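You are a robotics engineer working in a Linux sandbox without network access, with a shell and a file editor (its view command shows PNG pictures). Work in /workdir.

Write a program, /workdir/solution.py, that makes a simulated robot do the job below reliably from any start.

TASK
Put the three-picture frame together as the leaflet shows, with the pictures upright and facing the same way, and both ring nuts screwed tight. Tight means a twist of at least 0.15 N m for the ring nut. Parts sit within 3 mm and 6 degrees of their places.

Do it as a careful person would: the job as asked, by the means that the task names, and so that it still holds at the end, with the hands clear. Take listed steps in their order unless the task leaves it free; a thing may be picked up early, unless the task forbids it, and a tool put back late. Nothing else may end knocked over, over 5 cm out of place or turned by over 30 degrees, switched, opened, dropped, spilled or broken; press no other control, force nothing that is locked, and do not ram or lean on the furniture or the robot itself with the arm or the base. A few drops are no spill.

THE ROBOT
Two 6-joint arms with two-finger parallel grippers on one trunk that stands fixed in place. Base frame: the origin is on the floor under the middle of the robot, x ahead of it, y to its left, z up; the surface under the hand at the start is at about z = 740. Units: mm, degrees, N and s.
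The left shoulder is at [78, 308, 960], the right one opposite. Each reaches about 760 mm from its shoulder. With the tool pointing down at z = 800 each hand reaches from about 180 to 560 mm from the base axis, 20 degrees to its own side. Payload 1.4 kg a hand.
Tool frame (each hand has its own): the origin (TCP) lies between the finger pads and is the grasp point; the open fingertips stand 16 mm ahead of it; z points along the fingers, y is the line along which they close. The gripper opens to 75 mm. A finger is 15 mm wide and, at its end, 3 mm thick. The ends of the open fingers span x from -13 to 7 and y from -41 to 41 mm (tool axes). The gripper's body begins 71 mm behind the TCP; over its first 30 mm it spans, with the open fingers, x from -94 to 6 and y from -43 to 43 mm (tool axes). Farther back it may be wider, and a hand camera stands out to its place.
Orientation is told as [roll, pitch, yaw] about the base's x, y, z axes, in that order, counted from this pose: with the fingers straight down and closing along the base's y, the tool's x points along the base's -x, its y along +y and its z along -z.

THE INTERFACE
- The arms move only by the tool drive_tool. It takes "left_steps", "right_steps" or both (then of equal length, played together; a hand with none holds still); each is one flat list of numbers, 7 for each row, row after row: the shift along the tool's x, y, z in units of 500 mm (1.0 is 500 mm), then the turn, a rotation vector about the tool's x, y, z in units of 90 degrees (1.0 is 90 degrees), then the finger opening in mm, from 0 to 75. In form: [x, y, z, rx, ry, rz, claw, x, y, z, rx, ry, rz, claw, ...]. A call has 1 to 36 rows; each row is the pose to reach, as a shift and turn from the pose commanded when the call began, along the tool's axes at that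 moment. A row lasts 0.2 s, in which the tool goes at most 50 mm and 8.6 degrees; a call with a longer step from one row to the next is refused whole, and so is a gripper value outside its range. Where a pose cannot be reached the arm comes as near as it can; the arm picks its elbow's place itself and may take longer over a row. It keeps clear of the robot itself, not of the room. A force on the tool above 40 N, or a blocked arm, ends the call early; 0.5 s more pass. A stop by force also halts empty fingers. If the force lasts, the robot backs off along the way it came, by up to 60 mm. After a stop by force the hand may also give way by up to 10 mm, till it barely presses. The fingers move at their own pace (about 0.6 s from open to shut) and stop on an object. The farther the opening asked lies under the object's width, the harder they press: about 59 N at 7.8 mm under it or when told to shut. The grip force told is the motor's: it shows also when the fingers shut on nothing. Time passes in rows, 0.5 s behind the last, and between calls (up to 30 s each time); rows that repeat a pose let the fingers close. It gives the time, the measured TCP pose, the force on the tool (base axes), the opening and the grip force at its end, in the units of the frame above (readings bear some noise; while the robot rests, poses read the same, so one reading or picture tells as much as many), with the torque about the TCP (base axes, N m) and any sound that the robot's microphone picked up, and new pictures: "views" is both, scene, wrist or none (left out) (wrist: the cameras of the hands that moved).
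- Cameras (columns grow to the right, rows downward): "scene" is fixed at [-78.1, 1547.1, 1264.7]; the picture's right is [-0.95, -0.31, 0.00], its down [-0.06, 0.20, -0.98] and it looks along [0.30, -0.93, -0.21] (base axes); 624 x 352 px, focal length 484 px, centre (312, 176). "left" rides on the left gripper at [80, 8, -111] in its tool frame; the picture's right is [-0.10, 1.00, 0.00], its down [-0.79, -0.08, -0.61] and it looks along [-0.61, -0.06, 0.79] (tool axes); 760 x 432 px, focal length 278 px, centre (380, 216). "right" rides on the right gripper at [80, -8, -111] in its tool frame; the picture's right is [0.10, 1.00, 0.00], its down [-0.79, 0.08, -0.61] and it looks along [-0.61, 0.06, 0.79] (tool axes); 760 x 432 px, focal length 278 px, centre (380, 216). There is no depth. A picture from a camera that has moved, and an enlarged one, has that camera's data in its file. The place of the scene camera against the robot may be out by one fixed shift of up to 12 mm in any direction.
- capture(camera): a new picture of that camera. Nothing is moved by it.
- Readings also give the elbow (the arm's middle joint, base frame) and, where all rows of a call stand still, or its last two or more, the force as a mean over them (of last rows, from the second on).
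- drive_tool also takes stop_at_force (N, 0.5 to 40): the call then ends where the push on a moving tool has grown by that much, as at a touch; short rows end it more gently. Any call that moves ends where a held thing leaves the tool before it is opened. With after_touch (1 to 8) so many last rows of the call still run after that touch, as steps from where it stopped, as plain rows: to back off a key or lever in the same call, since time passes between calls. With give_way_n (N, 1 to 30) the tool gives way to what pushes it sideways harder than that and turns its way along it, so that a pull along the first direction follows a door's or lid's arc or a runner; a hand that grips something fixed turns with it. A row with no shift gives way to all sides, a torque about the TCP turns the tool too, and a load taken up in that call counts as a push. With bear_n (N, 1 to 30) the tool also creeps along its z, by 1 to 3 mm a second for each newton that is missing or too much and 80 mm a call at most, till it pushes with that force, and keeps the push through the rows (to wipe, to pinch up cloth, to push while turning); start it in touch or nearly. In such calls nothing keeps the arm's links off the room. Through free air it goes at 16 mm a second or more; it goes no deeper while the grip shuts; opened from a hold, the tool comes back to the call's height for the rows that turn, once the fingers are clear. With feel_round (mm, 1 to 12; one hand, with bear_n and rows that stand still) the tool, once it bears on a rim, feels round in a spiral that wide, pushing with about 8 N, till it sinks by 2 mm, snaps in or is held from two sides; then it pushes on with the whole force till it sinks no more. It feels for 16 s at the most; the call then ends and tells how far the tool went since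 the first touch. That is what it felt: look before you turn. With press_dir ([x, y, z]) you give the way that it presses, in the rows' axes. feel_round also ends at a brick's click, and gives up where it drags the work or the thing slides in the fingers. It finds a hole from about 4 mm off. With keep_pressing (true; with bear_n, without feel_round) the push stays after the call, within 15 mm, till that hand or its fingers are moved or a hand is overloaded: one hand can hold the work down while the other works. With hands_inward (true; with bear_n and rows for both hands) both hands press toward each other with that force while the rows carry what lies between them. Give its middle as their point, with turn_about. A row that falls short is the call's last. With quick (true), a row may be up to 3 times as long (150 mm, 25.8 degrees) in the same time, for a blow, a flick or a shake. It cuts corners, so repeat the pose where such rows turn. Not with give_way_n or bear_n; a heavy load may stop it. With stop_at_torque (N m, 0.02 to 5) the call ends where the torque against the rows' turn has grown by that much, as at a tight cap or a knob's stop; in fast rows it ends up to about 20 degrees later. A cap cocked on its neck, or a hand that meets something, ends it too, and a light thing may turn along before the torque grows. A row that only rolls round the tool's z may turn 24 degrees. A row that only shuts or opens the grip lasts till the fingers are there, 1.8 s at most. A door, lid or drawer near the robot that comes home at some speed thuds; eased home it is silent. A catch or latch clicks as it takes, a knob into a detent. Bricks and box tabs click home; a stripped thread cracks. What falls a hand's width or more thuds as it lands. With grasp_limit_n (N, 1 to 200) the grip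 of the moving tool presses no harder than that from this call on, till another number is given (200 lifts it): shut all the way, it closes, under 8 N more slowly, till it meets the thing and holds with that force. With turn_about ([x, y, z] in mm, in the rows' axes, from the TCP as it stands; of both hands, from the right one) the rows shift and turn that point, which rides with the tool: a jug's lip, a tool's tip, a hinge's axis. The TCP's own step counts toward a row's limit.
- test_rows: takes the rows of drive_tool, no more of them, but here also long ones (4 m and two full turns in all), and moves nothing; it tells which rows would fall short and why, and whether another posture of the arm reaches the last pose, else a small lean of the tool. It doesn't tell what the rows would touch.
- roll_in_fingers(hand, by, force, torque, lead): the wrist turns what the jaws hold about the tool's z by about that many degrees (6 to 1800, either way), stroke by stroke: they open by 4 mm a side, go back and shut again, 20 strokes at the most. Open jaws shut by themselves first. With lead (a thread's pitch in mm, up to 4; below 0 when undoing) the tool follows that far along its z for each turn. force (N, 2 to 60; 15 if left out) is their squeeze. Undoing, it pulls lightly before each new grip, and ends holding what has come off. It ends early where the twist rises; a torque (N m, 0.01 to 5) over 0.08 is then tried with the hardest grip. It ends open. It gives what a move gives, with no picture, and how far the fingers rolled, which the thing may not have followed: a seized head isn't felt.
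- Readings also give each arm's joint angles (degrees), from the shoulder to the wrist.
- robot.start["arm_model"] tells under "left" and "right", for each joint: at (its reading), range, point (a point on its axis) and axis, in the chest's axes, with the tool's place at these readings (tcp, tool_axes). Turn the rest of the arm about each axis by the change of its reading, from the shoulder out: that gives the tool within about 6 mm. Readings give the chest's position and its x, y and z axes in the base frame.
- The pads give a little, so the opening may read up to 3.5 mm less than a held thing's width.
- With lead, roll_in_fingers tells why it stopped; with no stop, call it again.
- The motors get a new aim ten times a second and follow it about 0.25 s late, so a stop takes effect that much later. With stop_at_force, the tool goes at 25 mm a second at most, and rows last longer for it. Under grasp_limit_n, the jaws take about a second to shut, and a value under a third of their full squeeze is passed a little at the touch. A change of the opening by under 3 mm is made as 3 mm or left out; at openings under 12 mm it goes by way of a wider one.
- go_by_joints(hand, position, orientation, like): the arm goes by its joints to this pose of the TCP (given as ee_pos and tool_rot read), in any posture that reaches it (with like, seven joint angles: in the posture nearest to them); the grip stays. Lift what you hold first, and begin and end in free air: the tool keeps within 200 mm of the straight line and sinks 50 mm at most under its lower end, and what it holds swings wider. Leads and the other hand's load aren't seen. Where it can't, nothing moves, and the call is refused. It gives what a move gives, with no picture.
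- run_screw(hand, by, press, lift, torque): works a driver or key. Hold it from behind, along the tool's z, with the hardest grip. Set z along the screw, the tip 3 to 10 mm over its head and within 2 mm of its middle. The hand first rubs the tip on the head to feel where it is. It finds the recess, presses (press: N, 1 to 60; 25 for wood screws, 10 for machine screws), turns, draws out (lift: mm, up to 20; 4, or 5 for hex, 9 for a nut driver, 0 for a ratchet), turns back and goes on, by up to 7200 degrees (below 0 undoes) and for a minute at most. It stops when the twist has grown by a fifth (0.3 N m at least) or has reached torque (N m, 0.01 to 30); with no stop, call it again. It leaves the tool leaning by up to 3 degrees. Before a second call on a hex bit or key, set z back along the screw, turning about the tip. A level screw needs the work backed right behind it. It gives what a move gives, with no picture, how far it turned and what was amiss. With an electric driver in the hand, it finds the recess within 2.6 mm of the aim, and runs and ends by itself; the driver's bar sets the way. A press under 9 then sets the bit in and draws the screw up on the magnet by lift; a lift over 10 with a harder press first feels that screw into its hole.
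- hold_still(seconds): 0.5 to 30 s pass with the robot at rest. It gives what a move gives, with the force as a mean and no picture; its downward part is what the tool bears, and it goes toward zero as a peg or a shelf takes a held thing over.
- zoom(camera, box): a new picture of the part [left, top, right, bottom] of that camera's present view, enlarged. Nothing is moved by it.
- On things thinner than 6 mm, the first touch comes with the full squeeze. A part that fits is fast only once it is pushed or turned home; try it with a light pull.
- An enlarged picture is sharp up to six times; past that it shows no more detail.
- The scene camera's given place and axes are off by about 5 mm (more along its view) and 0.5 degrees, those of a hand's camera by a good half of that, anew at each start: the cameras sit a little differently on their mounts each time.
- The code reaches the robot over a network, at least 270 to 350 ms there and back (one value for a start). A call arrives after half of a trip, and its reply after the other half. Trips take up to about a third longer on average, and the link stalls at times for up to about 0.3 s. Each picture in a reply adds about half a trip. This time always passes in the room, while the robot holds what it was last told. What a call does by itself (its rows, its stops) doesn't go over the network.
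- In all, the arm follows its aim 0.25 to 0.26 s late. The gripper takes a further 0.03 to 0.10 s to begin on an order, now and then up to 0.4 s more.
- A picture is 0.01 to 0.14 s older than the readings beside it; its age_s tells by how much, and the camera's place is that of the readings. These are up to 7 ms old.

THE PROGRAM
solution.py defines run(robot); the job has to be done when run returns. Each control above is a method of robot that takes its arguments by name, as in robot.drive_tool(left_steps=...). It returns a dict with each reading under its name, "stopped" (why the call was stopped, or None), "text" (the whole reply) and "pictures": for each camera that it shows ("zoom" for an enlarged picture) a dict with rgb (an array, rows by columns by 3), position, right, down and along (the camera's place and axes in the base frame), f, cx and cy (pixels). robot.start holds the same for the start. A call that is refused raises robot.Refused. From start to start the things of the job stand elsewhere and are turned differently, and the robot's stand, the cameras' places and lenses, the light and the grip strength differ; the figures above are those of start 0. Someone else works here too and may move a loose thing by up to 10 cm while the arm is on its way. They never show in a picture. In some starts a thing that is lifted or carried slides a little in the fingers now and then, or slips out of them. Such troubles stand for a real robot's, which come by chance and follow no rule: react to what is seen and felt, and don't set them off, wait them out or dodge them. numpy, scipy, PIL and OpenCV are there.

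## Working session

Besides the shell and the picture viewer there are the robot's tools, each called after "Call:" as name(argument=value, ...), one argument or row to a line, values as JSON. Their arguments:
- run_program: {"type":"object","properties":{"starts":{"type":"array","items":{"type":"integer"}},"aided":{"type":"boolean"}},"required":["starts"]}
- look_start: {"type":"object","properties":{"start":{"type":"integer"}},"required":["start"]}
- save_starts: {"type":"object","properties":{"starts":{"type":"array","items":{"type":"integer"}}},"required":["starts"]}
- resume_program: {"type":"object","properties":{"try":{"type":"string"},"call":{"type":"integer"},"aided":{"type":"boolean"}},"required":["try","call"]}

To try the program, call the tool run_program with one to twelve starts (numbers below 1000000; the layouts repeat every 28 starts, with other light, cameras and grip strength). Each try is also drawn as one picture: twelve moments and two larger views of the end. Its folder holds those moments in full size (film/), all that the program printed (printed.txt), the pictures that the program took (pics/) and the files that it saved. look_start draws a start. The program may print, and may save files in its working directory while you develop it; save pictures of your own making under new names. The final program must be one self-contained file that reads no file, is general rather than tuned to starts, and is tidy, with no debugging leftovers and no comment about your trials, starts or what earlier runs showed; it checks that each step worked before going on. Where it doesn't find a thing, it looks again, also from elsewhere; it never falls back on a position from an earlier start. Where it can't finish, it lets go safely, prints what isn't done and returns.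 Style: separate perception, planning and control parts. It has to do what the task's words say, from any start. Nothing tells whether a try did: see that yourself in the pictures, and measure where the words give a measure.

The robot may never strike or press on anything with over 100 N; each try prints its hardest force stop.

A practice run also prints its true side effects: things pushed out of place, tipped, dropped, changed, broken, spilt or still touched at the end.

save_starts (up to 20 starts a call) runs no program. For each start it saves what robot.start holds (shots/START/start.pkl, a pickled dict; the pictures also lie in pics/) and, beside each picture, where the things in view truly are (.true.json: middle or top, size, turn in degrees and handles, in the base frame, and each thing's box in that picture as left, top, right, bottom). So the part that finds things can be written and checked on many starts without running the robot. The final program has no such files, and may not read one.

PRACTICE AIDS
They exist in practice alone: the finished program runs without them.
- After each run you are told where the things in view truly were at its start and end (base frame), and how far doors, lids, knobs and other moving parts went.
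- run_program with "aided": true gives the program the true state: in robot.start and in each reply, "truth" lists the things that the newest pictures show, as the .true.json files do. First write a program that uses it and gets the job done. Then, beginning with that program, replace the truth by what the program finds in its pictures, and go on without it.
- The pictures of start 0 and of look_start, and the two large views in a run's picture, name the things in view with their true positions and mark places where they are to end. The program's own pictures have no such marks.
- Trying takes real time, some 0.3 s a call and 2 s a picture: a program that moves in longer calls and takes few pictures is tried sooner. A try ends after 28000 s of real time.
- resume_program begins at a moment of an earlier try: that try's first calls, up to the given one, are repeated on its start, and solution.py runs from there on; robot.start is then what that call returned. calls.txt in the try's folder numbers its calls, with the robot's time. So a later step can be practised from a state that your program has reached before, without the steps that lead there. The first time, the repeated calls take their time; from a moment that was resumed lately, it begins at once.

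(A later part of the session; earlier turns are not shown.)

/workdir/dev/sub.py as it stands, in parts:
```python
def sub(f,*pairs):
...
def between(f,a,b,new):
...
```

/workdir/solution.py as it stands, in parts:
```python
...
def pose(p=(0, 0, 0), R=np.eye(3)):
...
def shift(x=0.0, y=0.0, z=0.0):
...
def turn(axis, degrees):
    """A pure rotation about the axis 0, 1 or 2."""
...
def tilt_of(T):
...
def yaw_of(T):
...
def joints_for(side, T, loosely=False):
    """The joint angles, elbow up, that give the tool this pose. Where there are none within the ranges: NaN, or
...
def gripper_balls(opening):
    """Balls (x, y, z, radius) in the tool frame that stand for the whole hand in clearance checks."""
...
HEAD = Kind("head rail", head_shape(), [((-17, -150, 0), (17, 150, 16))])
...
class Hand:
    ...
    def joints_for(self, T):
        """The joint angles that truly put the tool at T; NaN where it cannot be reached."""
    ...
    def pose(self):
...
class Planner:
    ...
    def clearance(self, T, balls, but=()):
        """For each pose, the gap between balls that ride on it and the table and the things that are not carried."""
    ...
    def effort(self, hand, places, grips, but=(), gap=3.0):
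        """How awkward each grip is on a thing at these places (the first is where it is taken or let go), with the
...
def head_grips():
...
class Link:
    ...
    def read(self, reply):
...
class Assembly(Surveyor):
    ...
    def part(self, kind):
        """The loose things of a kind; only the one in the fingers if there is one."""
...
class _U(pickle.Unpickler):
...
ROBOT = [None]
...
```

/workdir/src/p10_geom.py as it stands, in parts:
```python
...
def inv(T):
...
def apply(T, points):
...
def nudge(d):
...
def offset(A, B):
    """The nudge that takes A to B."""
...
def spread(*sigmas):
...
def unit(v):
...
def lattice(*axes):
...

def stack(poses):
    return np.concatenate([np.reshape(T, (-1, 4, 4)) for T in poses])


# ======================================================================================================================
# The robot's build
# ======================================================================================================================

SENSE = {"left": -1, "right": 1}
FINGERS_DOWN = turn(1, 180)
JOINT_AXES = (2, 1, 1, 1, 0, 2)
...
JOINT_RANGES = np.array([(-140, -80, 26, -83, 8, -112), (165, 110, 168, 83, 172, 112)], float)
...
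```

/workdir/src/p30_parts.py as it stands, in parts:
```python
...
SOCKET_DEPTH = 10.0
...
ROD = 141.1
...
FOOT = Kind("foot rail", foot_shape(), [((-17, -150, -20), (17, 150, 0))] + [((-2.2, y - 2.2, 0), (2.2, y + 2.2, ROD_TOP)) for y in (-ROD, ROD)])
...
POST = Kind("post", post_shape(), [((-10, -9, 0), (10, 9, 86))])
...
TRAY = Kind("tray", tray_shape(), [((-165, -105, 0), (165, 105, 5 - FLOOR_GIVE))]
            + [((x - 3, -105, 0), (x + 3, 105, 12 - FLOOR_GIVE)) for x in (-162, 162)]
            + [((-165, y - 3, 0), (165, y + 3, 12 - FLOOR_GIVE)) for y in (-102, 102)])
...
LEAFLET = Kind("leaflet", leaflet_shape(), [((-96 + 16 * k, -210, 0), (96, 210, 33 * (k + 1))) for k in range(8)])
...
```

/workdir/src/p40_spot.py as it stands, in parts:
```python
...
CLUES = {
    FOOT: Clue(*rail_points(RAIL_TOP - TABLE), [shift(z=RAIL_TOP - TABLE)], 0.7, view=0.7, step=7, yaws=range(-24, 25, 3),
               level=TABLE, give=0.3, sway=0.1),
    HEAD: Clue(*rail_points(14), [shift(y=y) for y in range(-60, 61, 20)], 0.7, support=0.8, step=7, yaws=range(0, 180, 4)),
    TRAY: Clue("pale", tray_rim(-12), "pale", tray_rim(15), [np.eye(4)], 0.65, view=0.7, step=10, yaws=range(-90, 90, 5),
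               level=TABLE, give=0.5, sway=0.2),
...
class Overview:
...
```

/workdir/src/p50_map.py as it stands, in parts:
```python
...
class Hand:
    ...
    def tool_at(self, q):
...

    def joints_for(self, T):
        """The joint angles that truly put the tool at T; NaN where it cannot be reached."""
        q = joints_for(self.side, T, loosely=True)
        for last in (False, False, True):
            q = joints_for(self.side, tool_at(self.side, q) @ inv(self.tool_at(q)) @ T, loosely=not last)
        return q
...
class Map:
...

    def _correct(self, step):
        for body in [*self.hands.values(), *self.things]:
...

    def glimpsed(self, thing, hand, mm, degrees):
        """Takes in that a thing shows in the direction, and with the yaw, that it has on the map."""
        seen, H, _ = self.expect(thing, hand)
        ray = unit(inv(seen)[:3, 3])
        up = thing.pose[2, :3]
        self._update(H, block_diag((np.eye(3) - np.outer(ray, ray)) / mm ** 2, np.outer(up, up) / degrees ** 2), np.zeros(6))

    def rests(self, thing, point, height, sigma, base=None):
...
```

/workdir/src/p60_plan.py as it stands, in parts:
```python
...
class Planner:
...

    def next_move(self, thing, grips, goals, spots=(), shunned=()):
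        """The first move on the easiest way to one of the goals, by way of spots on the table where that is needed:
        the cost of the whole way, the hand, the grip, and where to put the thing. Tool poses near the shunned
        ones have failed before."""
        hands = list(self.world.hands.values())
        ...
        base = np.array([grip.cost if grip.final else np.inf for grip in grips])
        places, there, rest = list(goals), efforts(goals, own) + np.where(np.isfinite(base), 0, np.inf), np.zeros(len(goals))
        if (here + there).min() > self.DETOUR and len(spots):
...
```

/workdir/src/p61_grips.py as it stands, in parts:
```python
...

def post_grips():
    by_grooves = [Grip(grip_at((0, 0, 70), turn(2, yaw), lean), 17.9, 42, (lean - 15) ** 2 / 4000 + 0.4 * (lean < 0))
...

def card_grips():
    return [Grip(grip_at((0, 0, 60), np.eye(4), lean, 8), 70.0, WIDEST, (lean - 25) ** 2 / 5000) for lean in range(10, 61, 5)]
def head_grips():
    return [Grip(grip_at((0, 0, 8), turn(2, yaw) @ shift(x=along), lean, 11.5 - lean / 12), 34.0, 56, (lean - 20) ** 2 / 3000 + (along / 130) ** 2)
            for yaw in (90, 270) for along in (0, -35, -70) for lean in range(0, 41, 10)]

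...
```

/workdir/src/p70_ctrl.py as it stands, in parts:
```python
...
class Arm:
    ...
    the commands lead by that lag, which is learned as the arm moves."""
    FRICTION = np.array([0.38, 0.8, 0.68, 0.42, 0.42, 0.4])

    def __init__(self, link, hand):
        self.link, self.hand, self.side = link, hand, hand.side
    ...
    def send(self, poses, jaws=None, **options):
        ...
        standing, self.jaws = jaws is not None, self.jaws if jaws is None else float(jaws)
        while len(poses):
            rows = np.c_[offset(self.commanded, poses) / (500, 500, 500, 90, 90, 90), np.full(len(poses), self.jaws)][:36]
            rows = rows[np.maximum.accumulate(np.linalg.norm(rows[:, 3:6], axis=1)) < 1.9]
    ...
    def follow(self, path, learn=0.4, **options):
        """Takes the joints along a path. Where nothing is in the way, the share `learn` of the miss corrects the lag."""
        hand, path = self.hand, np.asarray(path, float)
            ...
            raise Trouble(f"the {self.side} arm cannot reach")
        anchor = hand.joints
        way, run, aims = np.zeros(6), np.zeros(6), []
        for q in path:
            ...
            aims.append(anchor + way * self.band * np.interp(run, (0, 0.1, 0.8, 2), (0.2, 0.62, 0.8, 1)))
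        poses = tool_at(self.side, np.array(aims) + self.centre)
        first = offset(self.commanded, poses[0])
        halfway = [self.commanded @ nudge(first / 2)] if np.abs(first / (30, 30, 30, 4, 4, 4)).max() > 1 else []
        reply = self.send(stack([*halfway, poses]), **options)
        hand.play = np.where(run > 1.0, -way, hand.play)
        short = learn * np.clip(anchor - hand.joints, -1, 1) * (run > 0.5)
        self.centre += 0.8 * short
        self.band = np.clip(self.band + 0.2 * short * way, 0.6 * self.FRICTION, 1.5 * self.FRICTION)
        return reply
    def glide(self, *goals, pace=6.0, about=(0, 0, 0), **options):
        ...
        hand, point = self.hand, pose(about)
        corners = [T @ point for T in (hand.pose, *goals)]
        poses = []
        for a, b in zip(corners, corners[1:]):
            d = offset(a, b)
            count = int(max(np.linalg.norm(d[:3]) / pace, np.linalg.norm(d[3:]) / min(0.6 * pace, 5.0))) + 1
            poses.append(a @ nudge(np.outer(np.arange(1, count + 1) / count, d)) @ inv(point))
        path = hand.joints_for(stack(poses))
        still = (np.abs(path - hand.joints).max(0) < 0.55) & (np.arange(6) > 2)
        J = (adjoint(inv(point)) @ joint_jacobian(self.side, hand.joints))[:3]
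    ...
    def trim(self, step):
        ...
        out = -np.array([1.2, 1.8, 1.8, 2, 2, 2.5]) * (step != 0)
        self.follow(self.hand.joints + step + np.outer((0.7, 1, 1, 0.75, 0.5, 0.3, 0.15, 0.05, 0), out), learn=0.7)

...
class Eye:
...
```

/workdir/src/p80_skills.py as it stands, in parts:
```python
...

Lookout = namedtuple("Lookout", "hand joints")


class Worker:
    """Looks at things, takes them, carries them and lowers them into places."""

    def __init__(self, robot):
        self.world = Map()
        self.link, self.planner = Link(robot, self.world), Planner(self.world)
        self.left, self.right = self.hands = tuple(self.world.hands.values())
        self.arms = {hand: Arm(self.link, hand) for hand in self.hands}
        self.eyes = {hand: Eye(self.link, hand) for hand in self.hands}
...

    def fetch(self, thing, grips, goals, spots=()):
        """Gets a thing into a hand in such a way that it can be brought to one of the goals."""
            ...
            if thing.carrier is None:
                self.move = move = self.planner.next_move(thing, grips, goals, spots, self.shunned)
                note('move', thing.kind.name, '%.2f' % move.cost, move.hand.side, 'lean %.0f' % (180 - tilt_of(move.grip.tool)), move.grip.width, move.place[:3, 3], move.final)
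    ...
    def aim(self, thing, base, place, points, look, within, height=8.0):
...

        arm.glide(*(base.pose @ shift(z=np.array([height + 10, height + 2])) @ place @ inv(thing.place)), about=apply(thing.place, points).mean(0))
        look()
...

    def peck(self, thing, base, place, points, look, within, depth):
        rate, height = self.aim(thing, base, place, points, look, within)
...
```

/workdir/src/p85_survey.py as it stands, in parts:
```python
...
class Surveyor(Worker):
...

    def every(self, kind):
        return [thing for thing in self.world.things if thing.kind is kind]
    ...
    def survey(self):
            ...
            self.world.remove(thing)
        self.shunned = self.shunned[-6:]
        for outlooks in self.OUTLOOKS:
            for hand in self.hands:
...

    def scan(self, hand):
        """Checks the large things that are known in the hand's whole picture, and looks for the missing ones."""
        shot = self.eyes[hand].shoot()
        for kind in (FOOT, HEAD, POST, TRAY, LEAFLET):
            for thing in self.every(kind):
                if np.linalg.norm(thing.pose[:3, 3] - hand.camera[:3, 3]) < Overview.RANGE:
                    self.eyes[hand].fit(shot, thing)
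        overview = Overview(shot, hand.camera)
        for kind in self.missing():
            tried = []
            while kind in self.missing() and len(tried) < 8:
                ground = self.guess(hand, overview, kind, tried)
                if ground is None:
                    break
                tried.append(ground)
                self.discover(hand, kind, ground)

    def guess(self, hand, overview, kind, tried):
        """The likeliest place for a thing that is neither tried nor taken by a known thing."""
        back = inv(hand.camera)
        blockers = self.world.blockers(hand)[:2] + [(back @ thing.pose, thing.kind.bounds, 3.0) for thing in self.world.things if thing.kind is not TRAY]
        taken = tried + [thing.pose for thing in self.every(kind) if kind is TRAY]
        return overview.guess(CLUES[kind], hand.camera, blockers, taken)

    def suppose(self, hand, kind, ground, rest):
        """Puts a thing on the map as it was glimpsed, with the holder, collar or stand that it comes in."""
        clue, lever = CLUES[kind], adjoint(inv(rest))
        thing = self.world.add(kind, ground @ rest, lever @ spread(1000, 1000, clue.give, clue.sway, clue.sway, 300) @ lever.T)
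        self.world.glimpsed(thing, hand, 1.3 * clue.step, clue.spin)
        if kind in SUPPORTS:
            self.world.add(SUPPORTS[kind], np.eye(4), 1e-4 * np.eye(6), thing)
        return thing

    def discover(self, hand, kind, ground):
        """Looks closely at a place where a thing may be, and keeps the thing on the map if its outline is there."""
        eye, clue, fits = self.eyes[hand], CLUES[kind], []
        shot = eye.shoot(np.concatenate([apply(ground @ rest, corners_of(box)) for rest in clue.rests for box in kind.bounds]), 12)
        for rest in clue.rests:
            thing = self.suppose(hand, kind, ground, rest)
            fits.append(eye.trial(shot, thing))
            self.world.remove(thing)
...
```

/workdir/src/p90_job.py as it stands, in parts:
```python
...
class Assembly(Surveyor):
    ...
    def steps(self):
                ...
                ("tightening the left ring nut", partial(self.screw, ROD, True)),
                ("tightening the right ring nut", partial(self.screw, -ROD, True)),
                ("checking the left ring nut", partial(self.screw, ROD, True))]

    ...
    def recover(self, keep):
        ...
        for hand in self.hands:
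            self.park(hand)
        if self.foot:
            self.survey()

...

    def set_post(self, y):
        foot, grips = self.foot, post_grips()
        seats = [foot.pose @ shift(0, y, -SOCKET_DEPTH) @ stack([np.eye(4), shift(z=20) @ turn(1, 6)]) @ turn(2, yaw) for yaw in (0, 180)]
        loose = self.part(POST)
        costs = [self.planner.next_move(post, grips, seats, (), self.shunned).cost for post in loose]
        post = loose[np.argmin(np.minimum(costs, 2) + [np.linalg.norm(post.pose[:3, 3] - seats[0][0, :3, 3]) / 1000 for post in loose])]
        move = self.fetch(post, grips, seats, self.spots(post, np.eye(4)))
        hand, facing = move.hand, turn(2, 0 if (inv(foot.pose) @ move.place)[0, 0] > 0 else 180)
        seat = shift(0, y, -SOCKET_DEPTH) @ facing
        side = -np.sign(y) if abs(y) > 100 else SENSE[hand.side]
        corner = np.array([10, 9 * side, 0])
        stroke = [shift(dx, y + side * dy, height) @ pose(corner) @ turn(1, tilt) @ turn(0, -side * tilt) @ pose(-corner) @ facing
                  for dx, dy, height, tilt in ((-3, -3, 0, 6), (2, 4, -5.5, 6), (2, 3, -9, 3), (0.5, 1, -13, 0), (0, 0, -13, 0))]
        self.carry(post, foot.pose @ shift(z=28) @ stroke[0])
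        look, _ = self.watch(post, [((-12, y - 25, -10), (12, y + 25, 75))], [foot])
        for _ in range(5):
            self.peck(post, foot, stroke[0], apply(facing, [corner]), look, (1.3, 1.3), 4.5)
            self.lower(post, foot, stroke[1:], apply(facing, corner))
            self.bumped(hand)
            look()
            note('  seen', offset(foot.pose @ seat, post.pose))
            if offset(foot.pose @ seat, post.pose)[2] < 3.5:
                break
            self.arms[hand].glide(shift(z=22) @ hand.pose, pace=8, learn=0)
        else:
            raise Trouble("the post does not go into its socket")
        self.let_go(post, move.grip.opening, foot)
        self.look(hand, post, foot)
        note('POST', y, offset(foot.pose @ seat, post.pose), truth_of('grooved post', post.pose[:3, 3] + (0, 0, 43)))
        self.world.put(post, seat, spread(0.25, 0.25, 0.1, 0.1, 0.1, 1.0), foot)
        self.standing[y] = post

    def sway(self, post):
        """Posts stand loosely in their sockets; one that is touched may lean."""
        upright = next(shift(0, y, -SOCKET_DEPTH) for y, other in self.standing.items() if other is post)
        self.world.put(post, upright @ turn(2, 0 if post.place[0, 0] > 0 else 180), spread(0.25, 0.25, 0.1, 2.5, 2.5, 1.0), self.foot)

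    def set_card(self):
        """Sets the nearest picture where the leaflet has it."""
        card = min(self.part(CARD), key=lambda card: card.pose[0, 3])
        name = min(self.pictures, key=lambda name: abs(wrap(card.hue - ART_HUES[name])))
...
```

```bash
cd /workdir; cat > dev/ck.py <<'E'
import sys; _a=sys.argv; sys.argv=['x']
exec(open('/workdir/solution.py').read())
sys.argv=_a
def load(p):
    ROBOT[0]=None
    return _U(open(p,'rb')).load()[0]
E
python3 - <<'E'
exec(open('dev/ck.py').read())
for p in ('runs/033_start17/c364.pkl','runs/033_start13/c379.pkl'):
    j=load(p); head=j.part(HEAD)[0]; foot=j.foot
    print(head.pose[:3,3], yaw_of(head.pose), [(t.kind.name,t.pose[:2,3].round()) for t in j.world.things if t.carrier is None])
    G=head_grips(); h=j.right
    goals=[foot.pose @ shift(z=np.array([70, 120])) @ turn(2, yaw) for yaw in (0, 180)]
    a=j.planner.effort(h,head.pose,G,[head]); b=[j.planner.effort(h,g,G,[head]) for g in goals]
    for k,g in enumerate(G):
        if np.isfinite(a[k]) or k<15: print(k, 'lean %.0f'%(180-tilt_of(g.tool)), g.tool[:3,3], '%.2f %.2f %.2f %.2f'%(g.cost,a[k],b[0][k],b[1][k]), h.joints_for(head.pose@g.tool), j.planner.clearance((head.pose@g.tool)[None],gripper_balls(56),[head]))
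E
```

```text
[457.17 -288.43 744.88] 94.19925619711175 [('holder', array([468.00, -20.00])), ('head rail', array([457.00, -288.00])), ('collar', array([380.00, 306.00])), ('collar', array([445.00, 399.00])), ('collar', array([450.00, 310.00])), ('tray', array([462.00, -350.00])), ('ring nut', array([549.00, 282.00])), ('ring nut', array([583.00, 350.00])), ('leaflet', array([781.00, 11.00])), ('tray', array([479.00, 351.00])), ('picture stand', array([564.00, -379.00])), ('picture stand', array([464.00, -386.00])), ('picture stand', array([365.00, -393.00])), ('collar', array([377.00, 396.00]))]
0 lean 0 [-0.00 -0.00 19.50] 0.13 inf inf inf [nan nan nan nan nan nan] [6.66]
1 lean 10 [-0.00 -1.85 18.50] 0.03 inf inf inf [nan nan nan nan nan nan] [5.84]
2 lean 20 [-0.00 -3.36 17.24] 0.00 inf inf inf [nan nan nan nan nan nan] [4.12]
3 lean 30 [-0.00 -4.50 15.79] 0.03 inf 0.25 inf [nan nan nan nan nan nan] [2.75]
4 lean 40 [-0.00 -5.25 14.26] 0.13 inf 0.16 inf [nan nan nan nan nan nan] [1.82]
5 lean 0 [-0.00 -35.00 19.50] 0.21 inf inf inf [nan nan nan nan nan nan] [6.71]
6 lean 10 [-0.00 -36.85 18.50] 0.11 inf inf inf [nan nan nan nan nan nan] [5.79]
7 lean 20 [-0.00 -38.36 17.24] 0.07 inf 1.03 inf [nan nan nan nan nan nan] [4.07]
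8 lean 30 [-0.00 -39.50 15.79] 0.11 inf 0.11 inf [nan nan nan nan nan nan] [2.70]
9 lean 40 [-0.00 -40.25 14.26] 0.21 inf 0.05 inf [nan nan nan nan nan nan] [1.76]
10 lean 0 [-0.00 -70.00 19.50] 0.42 inf inf inf [nan nan nan nan nan nan] [6.76]
11 lean 10 [-0.00 -71.85 18.50] 0.32 inf inf inf [nan nan nan nan nan nan] [5.73]
12 lean 20 [-0.00 -73.36 17.24] 0.29 inf 0.42 inf [nan nan nan nan nan nan] [4.01]
13 lean 30 [-0.00 -74.50 15.79] 0.32 inf 0.03 inf [nan nan nan nan nan nan] [2.64]
14 lean 40 [-0.00 -75.25 14.26] 0.42 inf 0.02 inf [nan nan nan nan nan nan] [1.71]
15 lean 0 [0.00 0.00 19.50] 0.13 0.10 inf inf [0.36 52.11 80.49 51.39 89.63 -2.58] [6.66]
16 lean 10 [0.00 1.85 18.50] 0.03 0.11 inf inf [0.18 43.39 96.40 34.19 89.18 -2.71] [5.86]
17 lean 20 [0.00 3.36 17.24] 0.00 0.16 inf inf [-0.02 36.72 110.26 16.99 88.68 -2.77] [4.14]
20 lean 0 [0.00 35.00 19.50] 0.21 0.10 inf inf [0.16 45.37 93.49 45.16 89.64 -2.79] [6.61]
21 lean 10 [0.00 36.85 18.50] 0.11 0.11 inf inf [-0.05 37.45 107.51 29.05 89.14 -2.94] [5.91]
22 lean 20 [0.00 38.36 17.24] 0.07 0.16 inf 1.03 [-0.29 31.28 120.24 12.48 88.58 -3.03] [4.19]
25 lean 0 [0.00 70.00 19.50] 0.42 0.10 inf inf [-0.08 39.34 104.90 39.80 89.64 -3.03] [6.56]
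26 lean 10 [0.00 71.85 18.50] 0.32 0.11 inf inf [-0.33 31.86 117.68 24.50 89.10 -3.23] [5.97]
27 lean 20 [0.00 73.36 17.24] 0.29 0.24 inf 0.42 [-0.63 26.02 129.60 8.42 88.47 -3.35] [4.25]
[437.44 -321.94 744.63] 90.3372636008332 [('holder', array([466.00, -73.00])), ('head rail', array([437.00, -322.00])), ('collar', array([416.00, 274.00])), ('collar', array([419.00, 183.00])), ('ring nut', array([522.00, 240.00])), ('ring nut', array([535.00, 176.00])), ('leaflet', array([758.00, 39.00])), ('collar', array([349.00, 179.00])), ('collar', array([345.00, 270.00])), ('tray', array([449.00, 226.00])), ('picture stand', array([534.00, -419.00])), ('picture stand', array([435.00, -420.00])), ('picture stand', array([334.00, -421.00])), ('tray', array([436.00, -384.00]))]
0 lean 0 [-0.00 -0.00 19.50] 0.13 inf inf inf [nan nan nan nan nan nan] [5.69]
1 lean 10 [-0.00 -1.85 18.50] 0.03 inf inf inf [nan nan nan nan nan nan] [5.53]
2 lean 20 [-0.00 -3.36 17.24] 0.00 inf 0.46 inf [nan nan nan nan nan nan] [3.82]
3 lean 30 [-0.00 -4.50 15.79] 0.03 inf 0.02 inf [nan nan nan nan nan nan] [2.46]
4 lean 40 [-0.00 -5.25 14.26] 0.13 inf 0.15 inf [nan nan nan nan nan nan] [1.54]
5 lean 0 [-0.00 -35.00 19.50] 0.21 inf inf inf [nan nan nan nan nan nan] [5.90]
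6 lean 10 [-0.00 -36.85 18.50] 0.11 inf inf inf [nan nan nan nan nan nan] [5.28]
7 lean 20 [-0.00 -38.36 17.24] 0.07 inf 0.21 inf [nan nan nan nan nan nan] [3.57]
8 lean 30 [-0.00 -39.50 15.79] 0.11 inf 0.05 inf [nan nan nan nan nan nan] [2.21]
9 lean 40 [-0.00 -40.25 14.26] 0.21 inf 0.05 inf [nan nan nan nan nan nan] [1.29]
10 lean 0 [-0.00 -70.00 19.50] 0.42 inf inf inf [nan nan nan nan nan nan] [6.13]
11 lean 10 [-0.00 -71.85 18.50] 0.32 inf 1.00 inf [nan nan nan nan nan nan] [5.04]
12 lean 20 [-0.00 -73.36 17.24] 0.29 inf 0.10 inf [nan nan nan nan nan nan] [3.33]
13 lean 30 [-0.00 -74.50 15.79] 0.32 inf 0.02 inf [nan nan nan nan nan nan] [1.97]
14 lean 40 [-0.00 -75.25 14.26] 0.42 inf 0.02 inf [nan nan nan nan nan nan] [1.04]
15 lean 0 [0.00 0.00 19.50] 0.13 0.12 inf inf [-3.33 48.82 86.99 47.37 90.74 -5.00] [5.69]
16 lean 10 [0.00 1.85 18.50] 0.03 0.12 inf inf [-3.56 40.60 101.68 30.94 90.16 -5.13] [5.61]
17 lean 20 [0.00 3.36 17.24] 0.00 0.17 inf 0.46 [-3.82 34.20 114.81 14.23 89.52 -5.19] [3.88]
20 lean 0 [0.00 35.00 19.50] 0.21 0.12 inf inf [-3.59 42.51 99.01 41.67 90.74 -5.27] [5.48]
21 lean 10 [0.00 36.85 18.50] 0.11 0.12 inf inf [-3.87 34.87 112.21 26.15 90.11 -5.45] [5.41]
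22 lean 20 [0.00 38.36 17.24] 0.07 0.16 inf 0.21 [-4.19 28.85 124.40 10.02 89.39 -5.54] [4.13]
25 lean 0 [0.00 70.00 19.50] 0.42 0.13 inf inf [-3.91 36.74 109.79 36.69 90.74 -5.60] [5.29]
26 lean 10 [0.00 71.85 18.50] 0.32 0.13 inf 1.00 [-4.25 29.40 121.95 21.91 90.05 -5.83] [5.17]
27 lean 20 [0.00 73.36 17.24] 0.29 0.37 inf 0.10 [-4.65 23.61 133.43 6.26 89.24 -5.99] [4.38]
```

```bash
cd /workdir; for s in 2 4 13 17; do echo == $s; awk '/DONE.*putting on the left/{f=1} f' runs/033_start$s/notes.txt | awk '/^swing/{printf "\n%s\n",$0} /twist/{printf "%s/%s ",$3,int($4+.5); t=1} /nut z/{if(t)printf " -> z %s yaw %s\n",$3,$5; t=0; last=$5} /DONE|TROUBLE/{printf "[%s %s]",$1,$2}' | cut -c1-260; done
```

```text
== 2
[DONE c809]
swing left 50.00 -130.00 10.00
0.10/15 0.07/15 0.11/15 0.11/15 0.10/15 0.08/15 0.12/15 0.11/15 0.10/15 0.09/15 0.08/15  -> z ring yaw z2.1
0.07/15 0.10/15 0.10/15 0.03/15 0.09/15 0.14/15 0.09/15 0.10/15 0.13/15 0.07/15 0.04/15 0.07/15 0.12/15 0.12/15 0.10/15 0.08/15 0.11/15 0.07/15  -> z ring yaw z2.2
0.10/15 0.07/15 0.06/15 0.07/15 0.09/15 0.11/15 0.11/15 0.09/15 0.07/15 0.12/15 0.08/15 0.08/15 0.08/15 0.10/15 0.07/15 0.05/15 0.07/15 0.10/15  -> z ring yaw z2.1
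0.07/15 0.07/15 0.13/15 0.19/15 0.21/15 0.30/15 0.26/15 0.19/16 0.07/16 0.08/15 0.22/15 0.24/16 0.32/16 0.42/16 0.37/16 0.51/16  -> z ring yaw z2.1
[DONE c966]
swing right 95.00 -85.00 10.00
0.09/16 0.08/16 0.07/16 0.12/16 0.13/16 0.12/16 0.12/16 0.09/16 0.09/16 0.11/16 0.08/16 0.09/16 0.10/16 0.11/16 0.10/16 0.08/16 0.07/15 0.08/15  -> z ring yaw z2.2
0.08/15 0.09/15 0.08/15 0.11/15 0.15/15 0.13/15 0.15/15 0.13/15 0.08/15 0.12/15 0.10/15 0.13/15 0.16/15 0.11/15 0.11/15 0.15/15 0.13/15 0.04/15  -> z ring yaw z2.2
0.15/15 0.12/15 0.14/15 0.16/15 0.18/15 0.21/15 0.19/15 0.11/15 0.22/15 0.23/15 0.24/15 0.21/15 0.29/15 0.26/16 0.28/16 0.33/16 0.37/16 0.37/16  -> z ring yaw z2.2
0.47/16  -> z ring yaw z2.3
[DONE c1051]
swing left 50.00 -130.00 10.00
0.42/22 0.29/22 0.19/22 0.11/22 -0.07/18 0.11/17 -0.06/15 0.02/13 [TROUBLE c1071]
swing left 50.00 -130.00 10.00
 -> z ring yaw z2.8
0.41/22 0.26/22 0.22/22 0.09/22 0.05/18 0.12/17 -0.03/15 0.08/9 -0.01/3 0.09/3 0.04/3 0.13/3 0.11/3 0.13/3 [TROUBLE c1117]
swing left 50.00 -130.00 10.00
 -> z ring yaw z2.7
0.42/22 0.25/22 0.20/22 0.12/22 -0.07/18 0.12/17 -0.04/15 [TROUBLE c1156]
swing left 50.00 -130.00 10.00
 -> z ring yaw z2.7
0.43/22 0.32/22 0.23/22 0.08/22 -0.03/21 0.03/17 0.00/16 0.06/15 [TROUBLE c1196]
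swing left 50.00 -130.00 10.00
 -> z ring yaw z2.7
0.46/22  -> z ring yaw z2.2
[DONE c1232]
== 4
[DONE c661]
swing left 20.00 -85.00 30.00
0.10/16 0.08/16 0.12/16 0.10/16  -> z ring yaw z2.3
0.10/16 0.07/16 0.10/16 0.09/16 0.11/16 0.11/16 0.12/16 0.12/16 0.10/16 0.05/16 0.08/15  -> z ring yaw z2.3
0.12/16 0.12/16 0.07/16 0.10/16 0.11/16 0.14/16 0.10/16 0.08/16 0.09/16 0.10/16 0.06/16  -> z ring yaw z2.3
0.06/15 0.05/15 0.09/15 0.10/15 0.08/15 0.11/15 0.08/15 0.11/15 0.13/15 0.14/15 0.03/15  -> z ring yaw z2.3
0.05/16 0.06/16 0.06/16 0.11/16 0.15/16 0.10/16 0.11/16 0.08/16 0.11/16 0.10/16 0.10/16  -> z ring yaw z2.3
0.09/16 0.08/16 0.10/15 0.09/15 0.11/15 0.09/15 0.11/15 0.14/15 0.16/15 0.19/15 0.10/15  -> z ring yaw z2.3
0.21/16 0.30/16 0.37/16 0.47/16  -> z ring yaw z2.3
[DONE c858]
swing right 95.00 -85.00 10.00
0.07/22 0.07/22 0.07/22 0.07/22 0.07/22 0.08/22 0.07/22 0.07/22 0.04/22 0.12/22 0.07/22 0.08/22 0.11/22 0.09/22 0.03/16 0.09/16 0.07/16 0.08/16  -> z ring yaw z2.2
0.06/16 0.10/16 0.11/16 0.10/16 0.04/16 0.12/16 0.10/16 0.09/16 0.10/16 0.09/16 0.08/16 0.11/16 0.05/16 0.11/15 0.09/15 0.10/15 0.06/15 0.09/15  -> z ring yaw z2.2
0.07/15 0.07/15 0.10/15 0.08/15 0.09/15 0.11/15 0.07/15 0.13/15 0.07/15 0.09/15 0.08/15 0.15/15 0.20/15 0.14/15 0.14/15 0.12/15 0.12/15 0.15/15  -> z ring yaw z2.2
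0.16/15 0.19/15 0.16/15 0.20/15 0.19/15 0.19/15 0.21/15 0.28/15 0.24/15 0.27/15 0.22/16 0.16/15 0.17/15 0.25/15 0.26/16 0.30/16 0.32/16 0.43/16  -> z ring yaw z2.2
0.39/16 0.49/16  -> z ring yaw z2.2
[DONE c967]
swing left 25.00 -95.00 35.00
0.17/16 0.05/15 0.31/15 0.41/16 0.59/16  -> z ring yaw z2.3
[DONE c987]
== 13
[DONE c705]
swing left 60.00 -120.00 10.00
0.03/15 0.07/15 0.04/15 0.05/15 0.08/15 0.09/15 0.10/15 0.06/15 0.05/15 0.06/15 0.06/15 0.06/15 0.07/15 0.09/15 0.04/15  -> z ring yaw z2.2
0.10/15 0.06/15 0.08/15 0.08/15 0.06/15 0.09/15 0.04/15 0.07/15 0.08/15 0.07/15 0.04/15 0.04/15 0.05/15 0.08/15 0.09/15 0.05/15 0.07/15 0.07/15  -> z ring yaw z2.2
0.08/15 0.04/15 0.07/15 0.06/15 0.08/15 0.08/15 0.04/15 0.09/15 0.06/15 0.05/15 0.06/15 0.07/15 0.07/15 0.08/15 0.07/15 0.07/15 0.06/15 0.11/15  -> z ring yaw z2.2
0.18/15 0.22/15 0.22/15 0.27/15 0.34/16 0.43/16 0.51/16  -> z ring yaw z2.5
[DONE c857]
swing right 100.00 -80.00 10.00
0.08/22 0.11/22 0.08/22 0.09/22 0.10/22 0.08/22 0.08/22 0.08/22 0.08/22 0.10/22 0.07/22 0.09/22 0.02/22 0.10/22 0.12/22 0.09/22 0.10/22 0.10/22  -> z ring yaw z2.1
0.07/22 0.11/22 0.09/22 0.10/22 0.07/22 0.13/22 0.13/22 0.11/22 0.09/22 0.12/22 0.10/22 0.10/22 0.11/22 0.06/22 0.07/22 0.09/22 0.07/22 0.10/22  -> z ring yaw z2.1
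0.12/22 0.13/22 0.13/22 0.08/22 0.15/22 0.18/22 0.19/22 0.18/22 0.17/22 0.20/22 0.15/22 0.17/22 0.19/22 0.22/22 0.24/22 0.27/22 0.30/22 0.32/22  -> z ring yaw z2.1
0.31/22 0.32/22 0.13/22 0.07/21 -0.10/20 0.08/16 0.05/15 0.17/15 0.14/15 [TROUBLE c947]
swing right 100.00 -80.00 10.00
 -> z ring yaw z3.1
0.35/22 0.31/23 0.17/23 0.06/22 -0.05/21 -0.15/16 0.12/16 0.14/15 0.19/15 0.22/15 0.02/14 [TROUBLE c990]
swing right 100.00 -80.00 10.00
 -> z ring yaw z3.1
0.28/22 0.36/23 0.16/23 0.10/22 0.01/21 -0.14/20 -0.06/16 0.08/15 0.17/15 0.27/15 0.21/16 0.15/16 0.08/15 0.21/15 0.26/15 0.34/16 0.44/16 0.47/16  -> z ring yaw z2.1
[DONE c1043]
swing left 60.00 -120.00 10.00
0.23/15 0.21/16 0.15/16 0.11/15 0.20/15 0.29/15 0.50/16  -> z ring yaw z2.4
[DONE c1065]
== 17
[DONE c961]
swing left 65.00 -115.00 10.00
0.10/15 0.11/15 0.07/15 0.07/15 0.06/15 0.07/15  -> z ring yaw z2.2
0.11/15 0.08/15 0.09/15 0.09/15 0.07/15 0.06/15 0.10/15 0.07/15 0.07/15 0.11/15 0.10/15 0.07/15 0.07/15 0.11/15 0.10/15 0.12/15 0.07/15 0.09/15  -> z ring yaw z2.2
0.08/15 0.08/15 0.12/15 0.09/15 0.07/15 0.08/15 0.10/15 0.11/15 0.08/15 0.10/15 0.09/15 0.03/15 0.07/15 0.09/15 0.09/15 0.12/15 0.05/15 0.10/15  -> z ring yaw z2.2
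0.09/15 0.10/15 0.08/15 0.09/15 0.15/15 0.12/15 0.17/15 0.22/15 0.31/15 0.26/16 0.14/16 0.04/15 0.18/15 0.27/15 0.37/15 0.37/16 0.45/16  -> z ring yaw z2.2
[DONE c1114]
swing right 110.00 -70.00 10.00
0.13/16 0.05/16 0.07/16 0.07/16 0.07/16 0.05/16 0.06/16 0.11/16 0.07/16 0.07/16 0.06/16 0.08/16 0.08/16 0.11/16 0.06/16 0.11/16 0.05/16 0.08/16  -> z ring yaw z2.1
0.07/16 0.11/16 0.07/16 0.10/16 0.08/16 0.14/16 0.08/16 0.08/16 0.12/16 0.09/16 0.09/16 0.13/16 0.12/16 0.13/16 0.10/16 0.13/16 0.13/16 0.12/16  -> z ring yaw z2.2
0.16/16 0.14/16 0.15/16 0.16/16 0.16/16 0.16/16 0.18/16 0.15/16 0.20/16 0.23/16 0.25/16 0.23/16 0.26/16 0.37/16 0.41/16 0.45/16  -> z ring yaw z2.2
[DONE c1191]
swing left 65.00 -115.00 10.00
0.47/20  -> z ring yaw z2.2
[DONE c1207]
```

```bash
cd /workdir; rm -rf src_033; cp -r src src_033; cat dev/sub.py; cat > /tmp/e1.py <<'E'
import sys; sys.path.insert(0,'dev')
from sub import *
sub('p10_geom.py','''def stack(poses):
    return np.concatenate([np.reshape(T, (-1, 4, 4)) for T in poses])
''','''def stack(poses):
    return np.concatenate([np.reshape(T, (-1, 4, 4)) for T in poses])


def stepped(poses, mm, degrees):
    """The straight legs that lead on from the first pose through the others, in steps no longer than these."""
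    legs = offset(poses[:-1], poses[1:])
    counts = (np.linalg.norm(legs.reshape(-1, 2, 3), axis=2) / (mm, degrees)).max(1).astype(int) + 1
    return stack([start @ nudge(np.outer(np.arange(1, n + 1) / n, leg)) for start, leg, n in zip(poses, legs, counts)])
''')
sub('p70_ctrl.py','''        while len(poses):
''','''        poses = stepped(stack([self.commanded, poses]), 45, 8)
        while len(poses):
''',
'''        anchor = hand.joints
''','''        anchor = start = hand.joints
''',
'''        poses = tool_at(self.side, np.array(aims) + self.centre)
        first = offset(self.commanded, poses[0])
        halfway = [self.commanded @ nudge(first / 2)] if np.abs(first / (30, 30, 30, 4, 4, 4)).max() > 1 else []
        reply = self.send(stack([*halfway, poses]), **options)
        hand.play = np.where(run > 1.0, -way, hand.play)
        short = learn * np.clip(anchor - hand.joints, -1, 1) * (run > 0.5)
        self.centre += 0.8 * short
''','''        reply = self.send(tool_at(self.side, np.array(aims) + self.centre), **options)
        hand.play = np.where(run > 1.0, -way, hand.play)
        short = learn * np.clip(anchor - hand.joints, -1, 1) * (run > 0.5)
        crept = np.clip(hand.joints - start, -1, 1) * (run == 0) * (learn > 0)
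        self.centre += 0.8 * short - self.CREEP_GAIN * (crept + 0.3 * self.band * np.clip(crept / 0.2, -1, 1) ** 3)
''',
'''    FRICTION = np.array([0.38, 0.8, 0.68, 0.42, 0.42, 0.4])
''','''    FRICTION = np.array([0.38, 0.8, 0.68, 0.42, 0.42, 0.4])
    CREEP_GAIN = np.array([0.3, 0.3, 0.3, 1, 1, 0.7])
''',
'''Where nothing is in the way, the share `learn` of the miss corrects the lag."""''','''Where nothing is in the way, the share `learn` of the miss corrects the lag,
        and so does the creeping of joints that were to stay still."""''',
'''        corners = [T @ point for T in (hand.pose, *goals)]
        poses = []
        for a, b in zip(corners, corners[1:]):
            d = offset(a, b)
            count = int(max(np.linalg.norm(d[:3]) / pace, np.linalg.norm(d[3:]) / min(0.6 * pace, 5.0))) + 1
            poses.append(a @ nudge(np.outer(np.arange(1, count + 1) / count, d)) @ inv(point))
        path = hand.joints_for(stack(poses))
''','''        poses = stepped(stack([hand.pose, *goals]) @ point, pace, min(0.6 * pace, 5.0)) @ inv(point)
        path = np.clip(hand.joints_for(poses, loosely=True), *JOINT_RANGES)
        if np.abs(offset(poses, hand.tool_at(path))).max() > 8:
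            raise Trouble(f"the {self.side} arm cannot reach")
''',
'''out), learn=0.7)''','''out), learn=0.45)''')
sub('p50_map.py','''    def joints_for(self, T):
        """The joint angles that truly put the tool at T; NaN where it cannot be reached."""''','''    def joints_for(self, T, loosely=False):
        """The joint angles that truly put the tool at T; NaN where it cannot be reached, unless `loosely`."""''',
'loosely=not last)','loosely or not last)',
'''    def glimpsed(self, thing, hand, mm, degrees):
        """Takes in that a thing shows in the direction, and with the yaw, that it has on the map."""
        seen, H, _ = self.expect(thing, hand)
        ray = unit(inv(seen)[:3, 3])
        up = thing.pose[2, :3]
        self._update(H, block_diag((np.eye(3) - np.outer(ray, ray)) / mm ** 2, np.outer(up, up) / degrees ** 2), np.zeros(6))
''','''    def glimpsed(self, thing, hand, place, mm, degrees):
        """Takes in that a thing shows in the direction, and with the yaw, that it would have at this place."""
        sight = inv(hand.camera) @ place
        for _ in range(1 + np.any(place != thing.pose)):
            seen, H, _ = self.expect(thing, hand)
            ray, up = unit(inv(seen)[:3, 3]), thing.pose[2, :3]
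            gain = block_diag((np.eye(3) - np.outer(ray, ray)) / mm ** 2, np.outer(up, up) / degrees ** 2)
            self._update(H, gain, gain @ offset(seen, sight))

    def memory(self):
        return self.P.copy(), [hand.errors.copy() for hand in self.hands.values()], [thing.place for thing in self.things]

    def recall(self, memory):
        """Takes back all that was learned since the memory was made."""
        self.P = memory[0].copy()
        for hand, errors in zip(self.hands.values(), memory[1]):
            hand.errors = errors.copy()
        for thing, place in zip(self.things, memory[2]):
            thing.place = place
''')
sub('p61_grips.py','''lean, 11.5 - lean / 12), 34.0, 56, (lean - 20) ** 2 / 3000 + (along / 130) ** 2)
            for yaw in (90, 270) for along in (0, -35, -70) for lean in range(0, 41, 10)]''','''lean, 9.7 + lean / 10), 34.0, 56, (lean - 20) ** 2 / 5000 + (along / 40) ** 2)
            for yaw in (90, 270) for along in (0, -15, -30) for lean in range(0, 41, 5)]''')
E
python3 /tmp/e1.py
```

```text
def sub(f,*pairs):
    f='/workdir/src/'+f; s=open(f).read()
    for a,b in zip(pairs[::2],pairs[1::2]):
        assert s.count(a)==1,(f,a,s.count(a)); s=s.replace(a,b)
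    open(f,'w').write(s)
def between(f,a,b,new):
    f='/workdir/src/'+f; s=open(f).read(); i=s.index(a); j=s.index(b,i+1) if b else len(s)
    open(f,'w').write(s[:i]+new+s[j:])
```

```bash
cd /workdir; cat > /tmp/e2.py <<'E'
import sys; sys.path.insert(0,'dev')
from sub import *
between('p50_map.py','        sight = inv(hand.camera) @ place\n','    def memory','''        seen, H, _ = self.expect(thing, hand)
        ray, up = unit(inv(seen)[:3, 3]), thing.pose[2, :3]
        gain = block_diag((np.eye(3) - np.outer(ray, ray)) / mm ** 2, np.outer(up, up) / degrees ** 2)
        self._update(H, gain, gain @ offset(thing.pose, place))

''')
sub('p50_map.py','''    def _correct(self, step):''','''    def distrust(self, hand):
        """Leaves room to unlearn what false fits may have taught about an arm."""
        self.P[hand.block, hand.block][Hand.SEATS, Hand.SEATS] += 0.03 * Hand.DOUBT[Hand.SEATS, Hand.SEATS]

    def _correct(self, step):''')
sub('p85_survey.py','''self.world.glimpsed(thing, hand, 1.3''','''self.world.glimpsed(thing, hand, thing.pose, 1.3''',
'''        self.shunned = self.shunned[-6:]
''','''        self.shunned, self.strayed = self.shunned[-6:], set(self.hands)
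''',
'''    def every(self, kind):''','''    def __init__(self, robot):
        super().__init__(robot)
        self.strayed = set()

    def every(self, kind):''')
between('p85_survey.py','    def scan(self, hand):','    def guess(','''    def scan(self, hand):
        """Checks the large things that are known in the hand's whole picture, and looks for the missing ones.
        The foot rail comes first, since all else is placed against it."""
        shot = self.eyes[hand].shoot()
        overview, kinds = Overview(shot, hand.camera), [FOOT, HEAD, POST, TRAY, LEAFLET]
        if hand in self.strayed:
            if not (self.orient(hand, overview) if self.every(FOOT) else self.seek(hand, overview, FOOT)):
                return
            self.strayed.remove(hand)
            kinds.remove(FOOT)
        for thing in [thing for kind in kinds for thing in self.every(kind) if kind is not POST or thing.carrier is None]:
            if np.linalg.norm(thing.pose[:3, 3] - hand.camera[:3, 3]) < Overview.RANGE:
                self.eyes[hand].fit(shot, thing)
        for kind in self.missing():
            self.seek(hand, overview, kind)

    def orient(self, hand, overview):
        """Ties a hand to the foot rail, though either of them may be far from where the map has it."""
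        eye, foot, clue, memory = self.eyes[hand], self.every(FOOT)[0], CLUES[FOOT], self.world.memory()

        def trial(ground):
            self.world.recall(memory)
            if ground is not None:
                if foot.carrier:
                    self.world.loosen(foot.carrier, spread(60, 60, 0, 0, 0, 15))
                self.world.glimpsed(foot, hand, ground @ clue.rests[0], 1.3 * clue.step, clue.spin)
            fit = eye.trial(overview.shot, foot)
            note('ORIENT', hand.side, ground is not None and ground[:2, 3], fit.support, fit.pieces, fit.found)
            return fit.support * fit.found * (fit.pieces >= clue.pieces) - 0.04 * (ground is not None)

        grounds, scores = [None], [trial(None)]
        while len(grounds) < 4 and max(scores) < 0.75:
            self.world.recall(memory)
            ground = overview.guess(clue, hand.camera, self.world.blockers(hand)[:2], grounds[1:])
            if ground is None:
                break
            grounds.append(ground)
            scores.append(trial(ground))
        if max(scores) < 0.6:
            self.world.recall(memory)
            return False
        trial(grounds[np.argmax(scores)])
        return eye.fit(overview.shot, foot).found

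    def seek(self, hand, overview, kind):
        """Looks closely at the likely places for things of a kind; tells whether all of them are known then."""
        tried = []
        while kind in self.missing() and len(tried) < 8:
            ground = self.guess(hand, overview, kind, tried)
            if ground is None:
                break
            tried.append(ground)
            self.discover(hand, kind, ground)
        return kind not in self.missing()

''')
sub('p85_survey.py','''                self.park(hand)
        for thing in [thing''','''                self.park(hand)
        self.strayed.clear()
        for thing in [thing''')

between('p80_skills.py','        arm.glide(*(base.pose @ shift(z=np.array([height + 10','    def peck','''        def askew():
            now = inv(base.pose) @ thing.pose
            return np.abs(offset(place, now)[3:]).max() > 2.5 or np.ptp(apply(now, points)[:, 2]) > 6

        fresh = False
        for trims in range(15):
            if trims == 0 or askew():
                arm.glide(*(base.pose @ shift(z=np.array([height + 10, height + 2])) @ place @ inv(thing.place)),
                          about=apply(thing.place, points).mean(0), learn=0.7)
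                note('  level', offset(base.pose @ place, thing.pose)[3:], arm.centre)
            else:
                miss = misses(hand.joints)[0]
                J = np.array([misses(hand.joints + 0.1 * np.eye(6)[k])[0] - miss for k in joints]).T / 0.1
                step, before = np.eye(6)[joints].T @ sparing_step(J, miss), hand.joints
                arm.trim(step)
                note('      trim', step, hand.joints - before - step)
            if trims == 0 or trims % 5 == 4 or np.abs(misses(hand.joints)[0]).max() < 1 + 0.06 * trims:
                look()
                fresh = True
            miss, sink = misses(hand.joints)
            note('  aim', trims, 'seen' if fresh else '    ', miss[:-1].reshape(-1, 2).ravel() * np.tile(within, len(points)), 'h %.1f' % (height + 3 * miss[-1]), offset(base.pose @ place, thing.pose)[3:])
            fresh = False
            if np.abs(miss).max() < 1 + 0.06 * trims and not askew():
                break
        if np.abs(miss).max() > 3:
            raise Trouble(f"the {thing.kind.name} cannot be brought over its place")
        return 1 / sink, height + 3 * miss[-1]

''')
sub('p80_skills.py','''Lookout = namedtuple("Lookout", "hand joints")
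''','''Lookout = namedtuple("Lookout", "hand joints")


def sparing_step(J, miss):
    """The step that mends most of a miss with the fewest joints, since each joint that moves adds its own error."""
    count = J.shape[1]
    masks = lattice(*[(0, 1)] * count)[1:]
    steps = np.array([-np.linalg.solve((J * mask).T @ (J * mask) + 0.05 * np.eye(count), (J * mask).T @ miss) for mask in masks])
    return np.clip(steps[np.argmin(np.linalg.norm(miss + steps @ J.T, axis=1) + 0.3 * masks.sum(1))], -3, 3)
''',
'''    def fetch(self, thing, grips, goals, spots=()):''','''    def fetch(self, thing, grips, goals, spots=(), brush=()):''',
'''goals, spots, self.shunned)''','''goals, spots, self.shunned, brush)''')
sub('p60_plan.py','''spots=(), shunned=()):''','''spots=(), shunned=(), brush=()):''',
'''        ones have failed before."""''','''        ones have failed before; at the goal the hand may touch the things `brush`."""''',
'''efforts(goals, own) + np.where''','''efforts(goals, own + list(brush)) + np.where''')
between('p61_grips.py','def post_grips','def card_grips','''def post_grips(beside_rod):
    """Grips across the grooves, across the faces and, shallow enough to stay in front of a rod, on the near flange."""
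    by_grooves = [Grip(grip_at((0, 0, 70), turn(2, yaw), lean), 17.9, 42, (lean - 15) ** 2 / 4000 + 0.4 * (lean < 0), final=not beside_rod)
                  for yaw in (0, 180) for lean in range(-30, 51, 10)]
    by_faces = [Grip(grip_at((0, 0, 70), turn(2, yaw), lean), 20.0, 42, 0.1 + (lean - 5) ** 2 / 2500 + 0.4 * (lean < 0), final=lean >= 0)
                for yaw in (90, 270) for lean in range(-30, 51, 10)]
    by_flange = [Grip(grip_at((0, 0, 74), turn(2, yaw) @ shift(x=-back), lean), 17.9, 42, 0.1 + (lean - 30) ** 2 / 4000)
                 for yaw in (0, 180) for lean, back in ((35, 19), (45, 17), (55, 17))]
    return by_grooves + by_faces + by_flange * beside_rod


''')
between('p90_job.py','    def set_post(self, y):','    def sway(','''    def set_post(self, y):
        """Tips a post so that a corner dips into the socket, slides that into the socket's corner, and rights it."""
        foot, outer = self.foot, abs(y) > 100
        grips = post_grips(outer)
        seats = [foot.pose @ shift(0, y, -SOCKET_DEPTH) @ stack([np.eye(4), shift(z=20) @ turn(1, 6)]) @ turn(2, yaw) for yaw in (0, 180)]
        loose = self.part(POST)
        costs = [self.planner.next_move(post, grips, seats, (), self.shunned, [foot]).cost for post in loose]
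        post = loose[np.argmin(np.minimum(costs, 2) + [np.linalg.norm(post.pose[:3, 3] - seats[0][0, :3, 3]) / 1000 for post in loose])]
        move = self.fetch(post, grips, seats, self.spots(post, np.eye(4)), [foot])
        hand, facing = move.hand, turn(2, 0 if (inv(foot.pose) @ move.place)[0, 0] > 0 else 180)
        seat = shift(0, y, -SOCKET_DEPTH) @ facing
        side = -np.sign(y) if outer else SENSE[hand.side]
        corner = np.array([10, 9 * side, 0])

        def tipped(dx, dy, height, tilt=6):
            return shift(dx, y + side * dy, height) @ pose(corner) @ turn(1, tilt) @ turn(0, -side * tilt) @ pose(-corner) @ facing

        def press(*stroke):
            self.lower(post, foot, [tipped(*step) for step in stroke], apply(facing, corner))
            note('    corner', stroke[-1], corner_at(), offset(foot.pose @ seat, post.pose)[3:], np.array(LOG[-1]['F']))

        def corner_at():
            return (apply(inv(foot.pose) @ post.pose @ facing, corner) - corner - (0, y, 0)) * (1, side, 1)

        self.carry(post, foot.pose @ shift(z=28) @ tipped(-3, -3, 0))
        look, _ = self.watch(post, [((-12, y - 25, -10), (12, y + 25, 75))], [foot])
        for _ in range(5):
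            self.peck(post, foot, tipped(-3, -3, 0), apply(facing, [corner]), look, (1.3, 1.3), 4)
            push = np.full(2, 2.0)
            for _ in range(3):
                press((*push, corner_at()[2] - 2.5))
                if corner_at()[2] < -3.5 or corner_at()[:2].max() > 3.5 or corner_at()[:2].min() > -0.3:
                    break
                push += 3 * (corner_at()[:2] < -0.3)
            if corner_at()[:2].max() < 3.5:
                press((*push, -8, 3))
                press((*push / 2, -12, 0), (0, 0, -13, 0))
            self.bumped(hand)
            look()
            note('  seen', offset(foot.pose @ seat, post.pose))
            if offset(foot.pose @ seat, post.pose)[2] < 3.5:
                break
            self.arms[hand].glide(shift(z=22) @ hand.pose, pace=8, learn=0)
        else:
            raise Trouble("the post does not go into its socket")
        self.let_go(post, 29 if outer and move.grip.width < 19 else move.grip.opening, foot)
        self.look(hand, post, foot)
        note('POST', y, offset(foot.pose @ seat, post.pose), truth_of('grooved post', post.pose[:3, 3] + (0, 0, 43)))
        self.world.put(post, seat, spread(0.25, 0.25, 0.1, 0.1, 0.1, 1.0), foot)
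        self.standing[y] = post

''')
sub('p90_job.py','''        if self.foot:
            self.survey()''','''            self.world.distrust(hand)
        if self.foot:
            self.survey()''',
'''                ("tightening the right ring nut", partial(self.screw, -ROD, True)),
                ("checking the left ring nut", partial(self.screw, ROD, True))]''','''                ("tightening the right ring nut", partial(self.screw, -ROD, True))]''')
E
python3 /tmp/e2.py; cat > src/dev_prof.py <<'E'
import cProfile
_run3 = run
def run(robot):
    pr = cProfile.Profile(time.process_time); pr.enable()
    try: _run3(robot)
    finally: pr.disable(); pr.dump_stats('prof.out'); print('cpu', time.process_time())
E
cat > src/dev_posts.py <<'E'
_steps = Assembly.steps
Assembly.steps = lambda self: _steps(self)[:5]
E
./mk.sh src/dev_truth.py src/dev_full.py src/dev_posts.py src/dev_prof.py; env | grep -i thread; python3 -c "
import numpy, cv2; numpy.show_config()" | grep -i -A3 '"blas"\|openblas conf' | head -20; python3 -c "import threadpoolctl" ; nproc
```

```text
    "blas": {
      "name": "scipy-openblas",
      "found": true,
      "version": "0.3.30",
--
      "openblas configuration": "OpenBLAS 0.3.30  USE64BITINT DYNAMIC_ARCH NO_AFFINITY Haswell MAX_THREADS=64",
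      "pc file directory": "/project/.openblas"
    },
    "lapack": {
--
      "openblas configuration": "OpenBLAS 0.3.30  USE64BITINT DYNAMIC_ARCH NO_AFFINITY Haswell MAX_THREADS=64",
      "pc file directory": "/project/.openblas"
    }
  },
2
numpy/__config__.py:155: UserWarning: Install `pyyaml` for better output
  warnings.warn("Install `pyyaml` for better output", stacklevel=1)
Traceback (most recent call last):
  File "<string>", line 1, in <module>
    import threadpoolctl
ModuleNotFoundError: No module named 'threadpoolctl'
```

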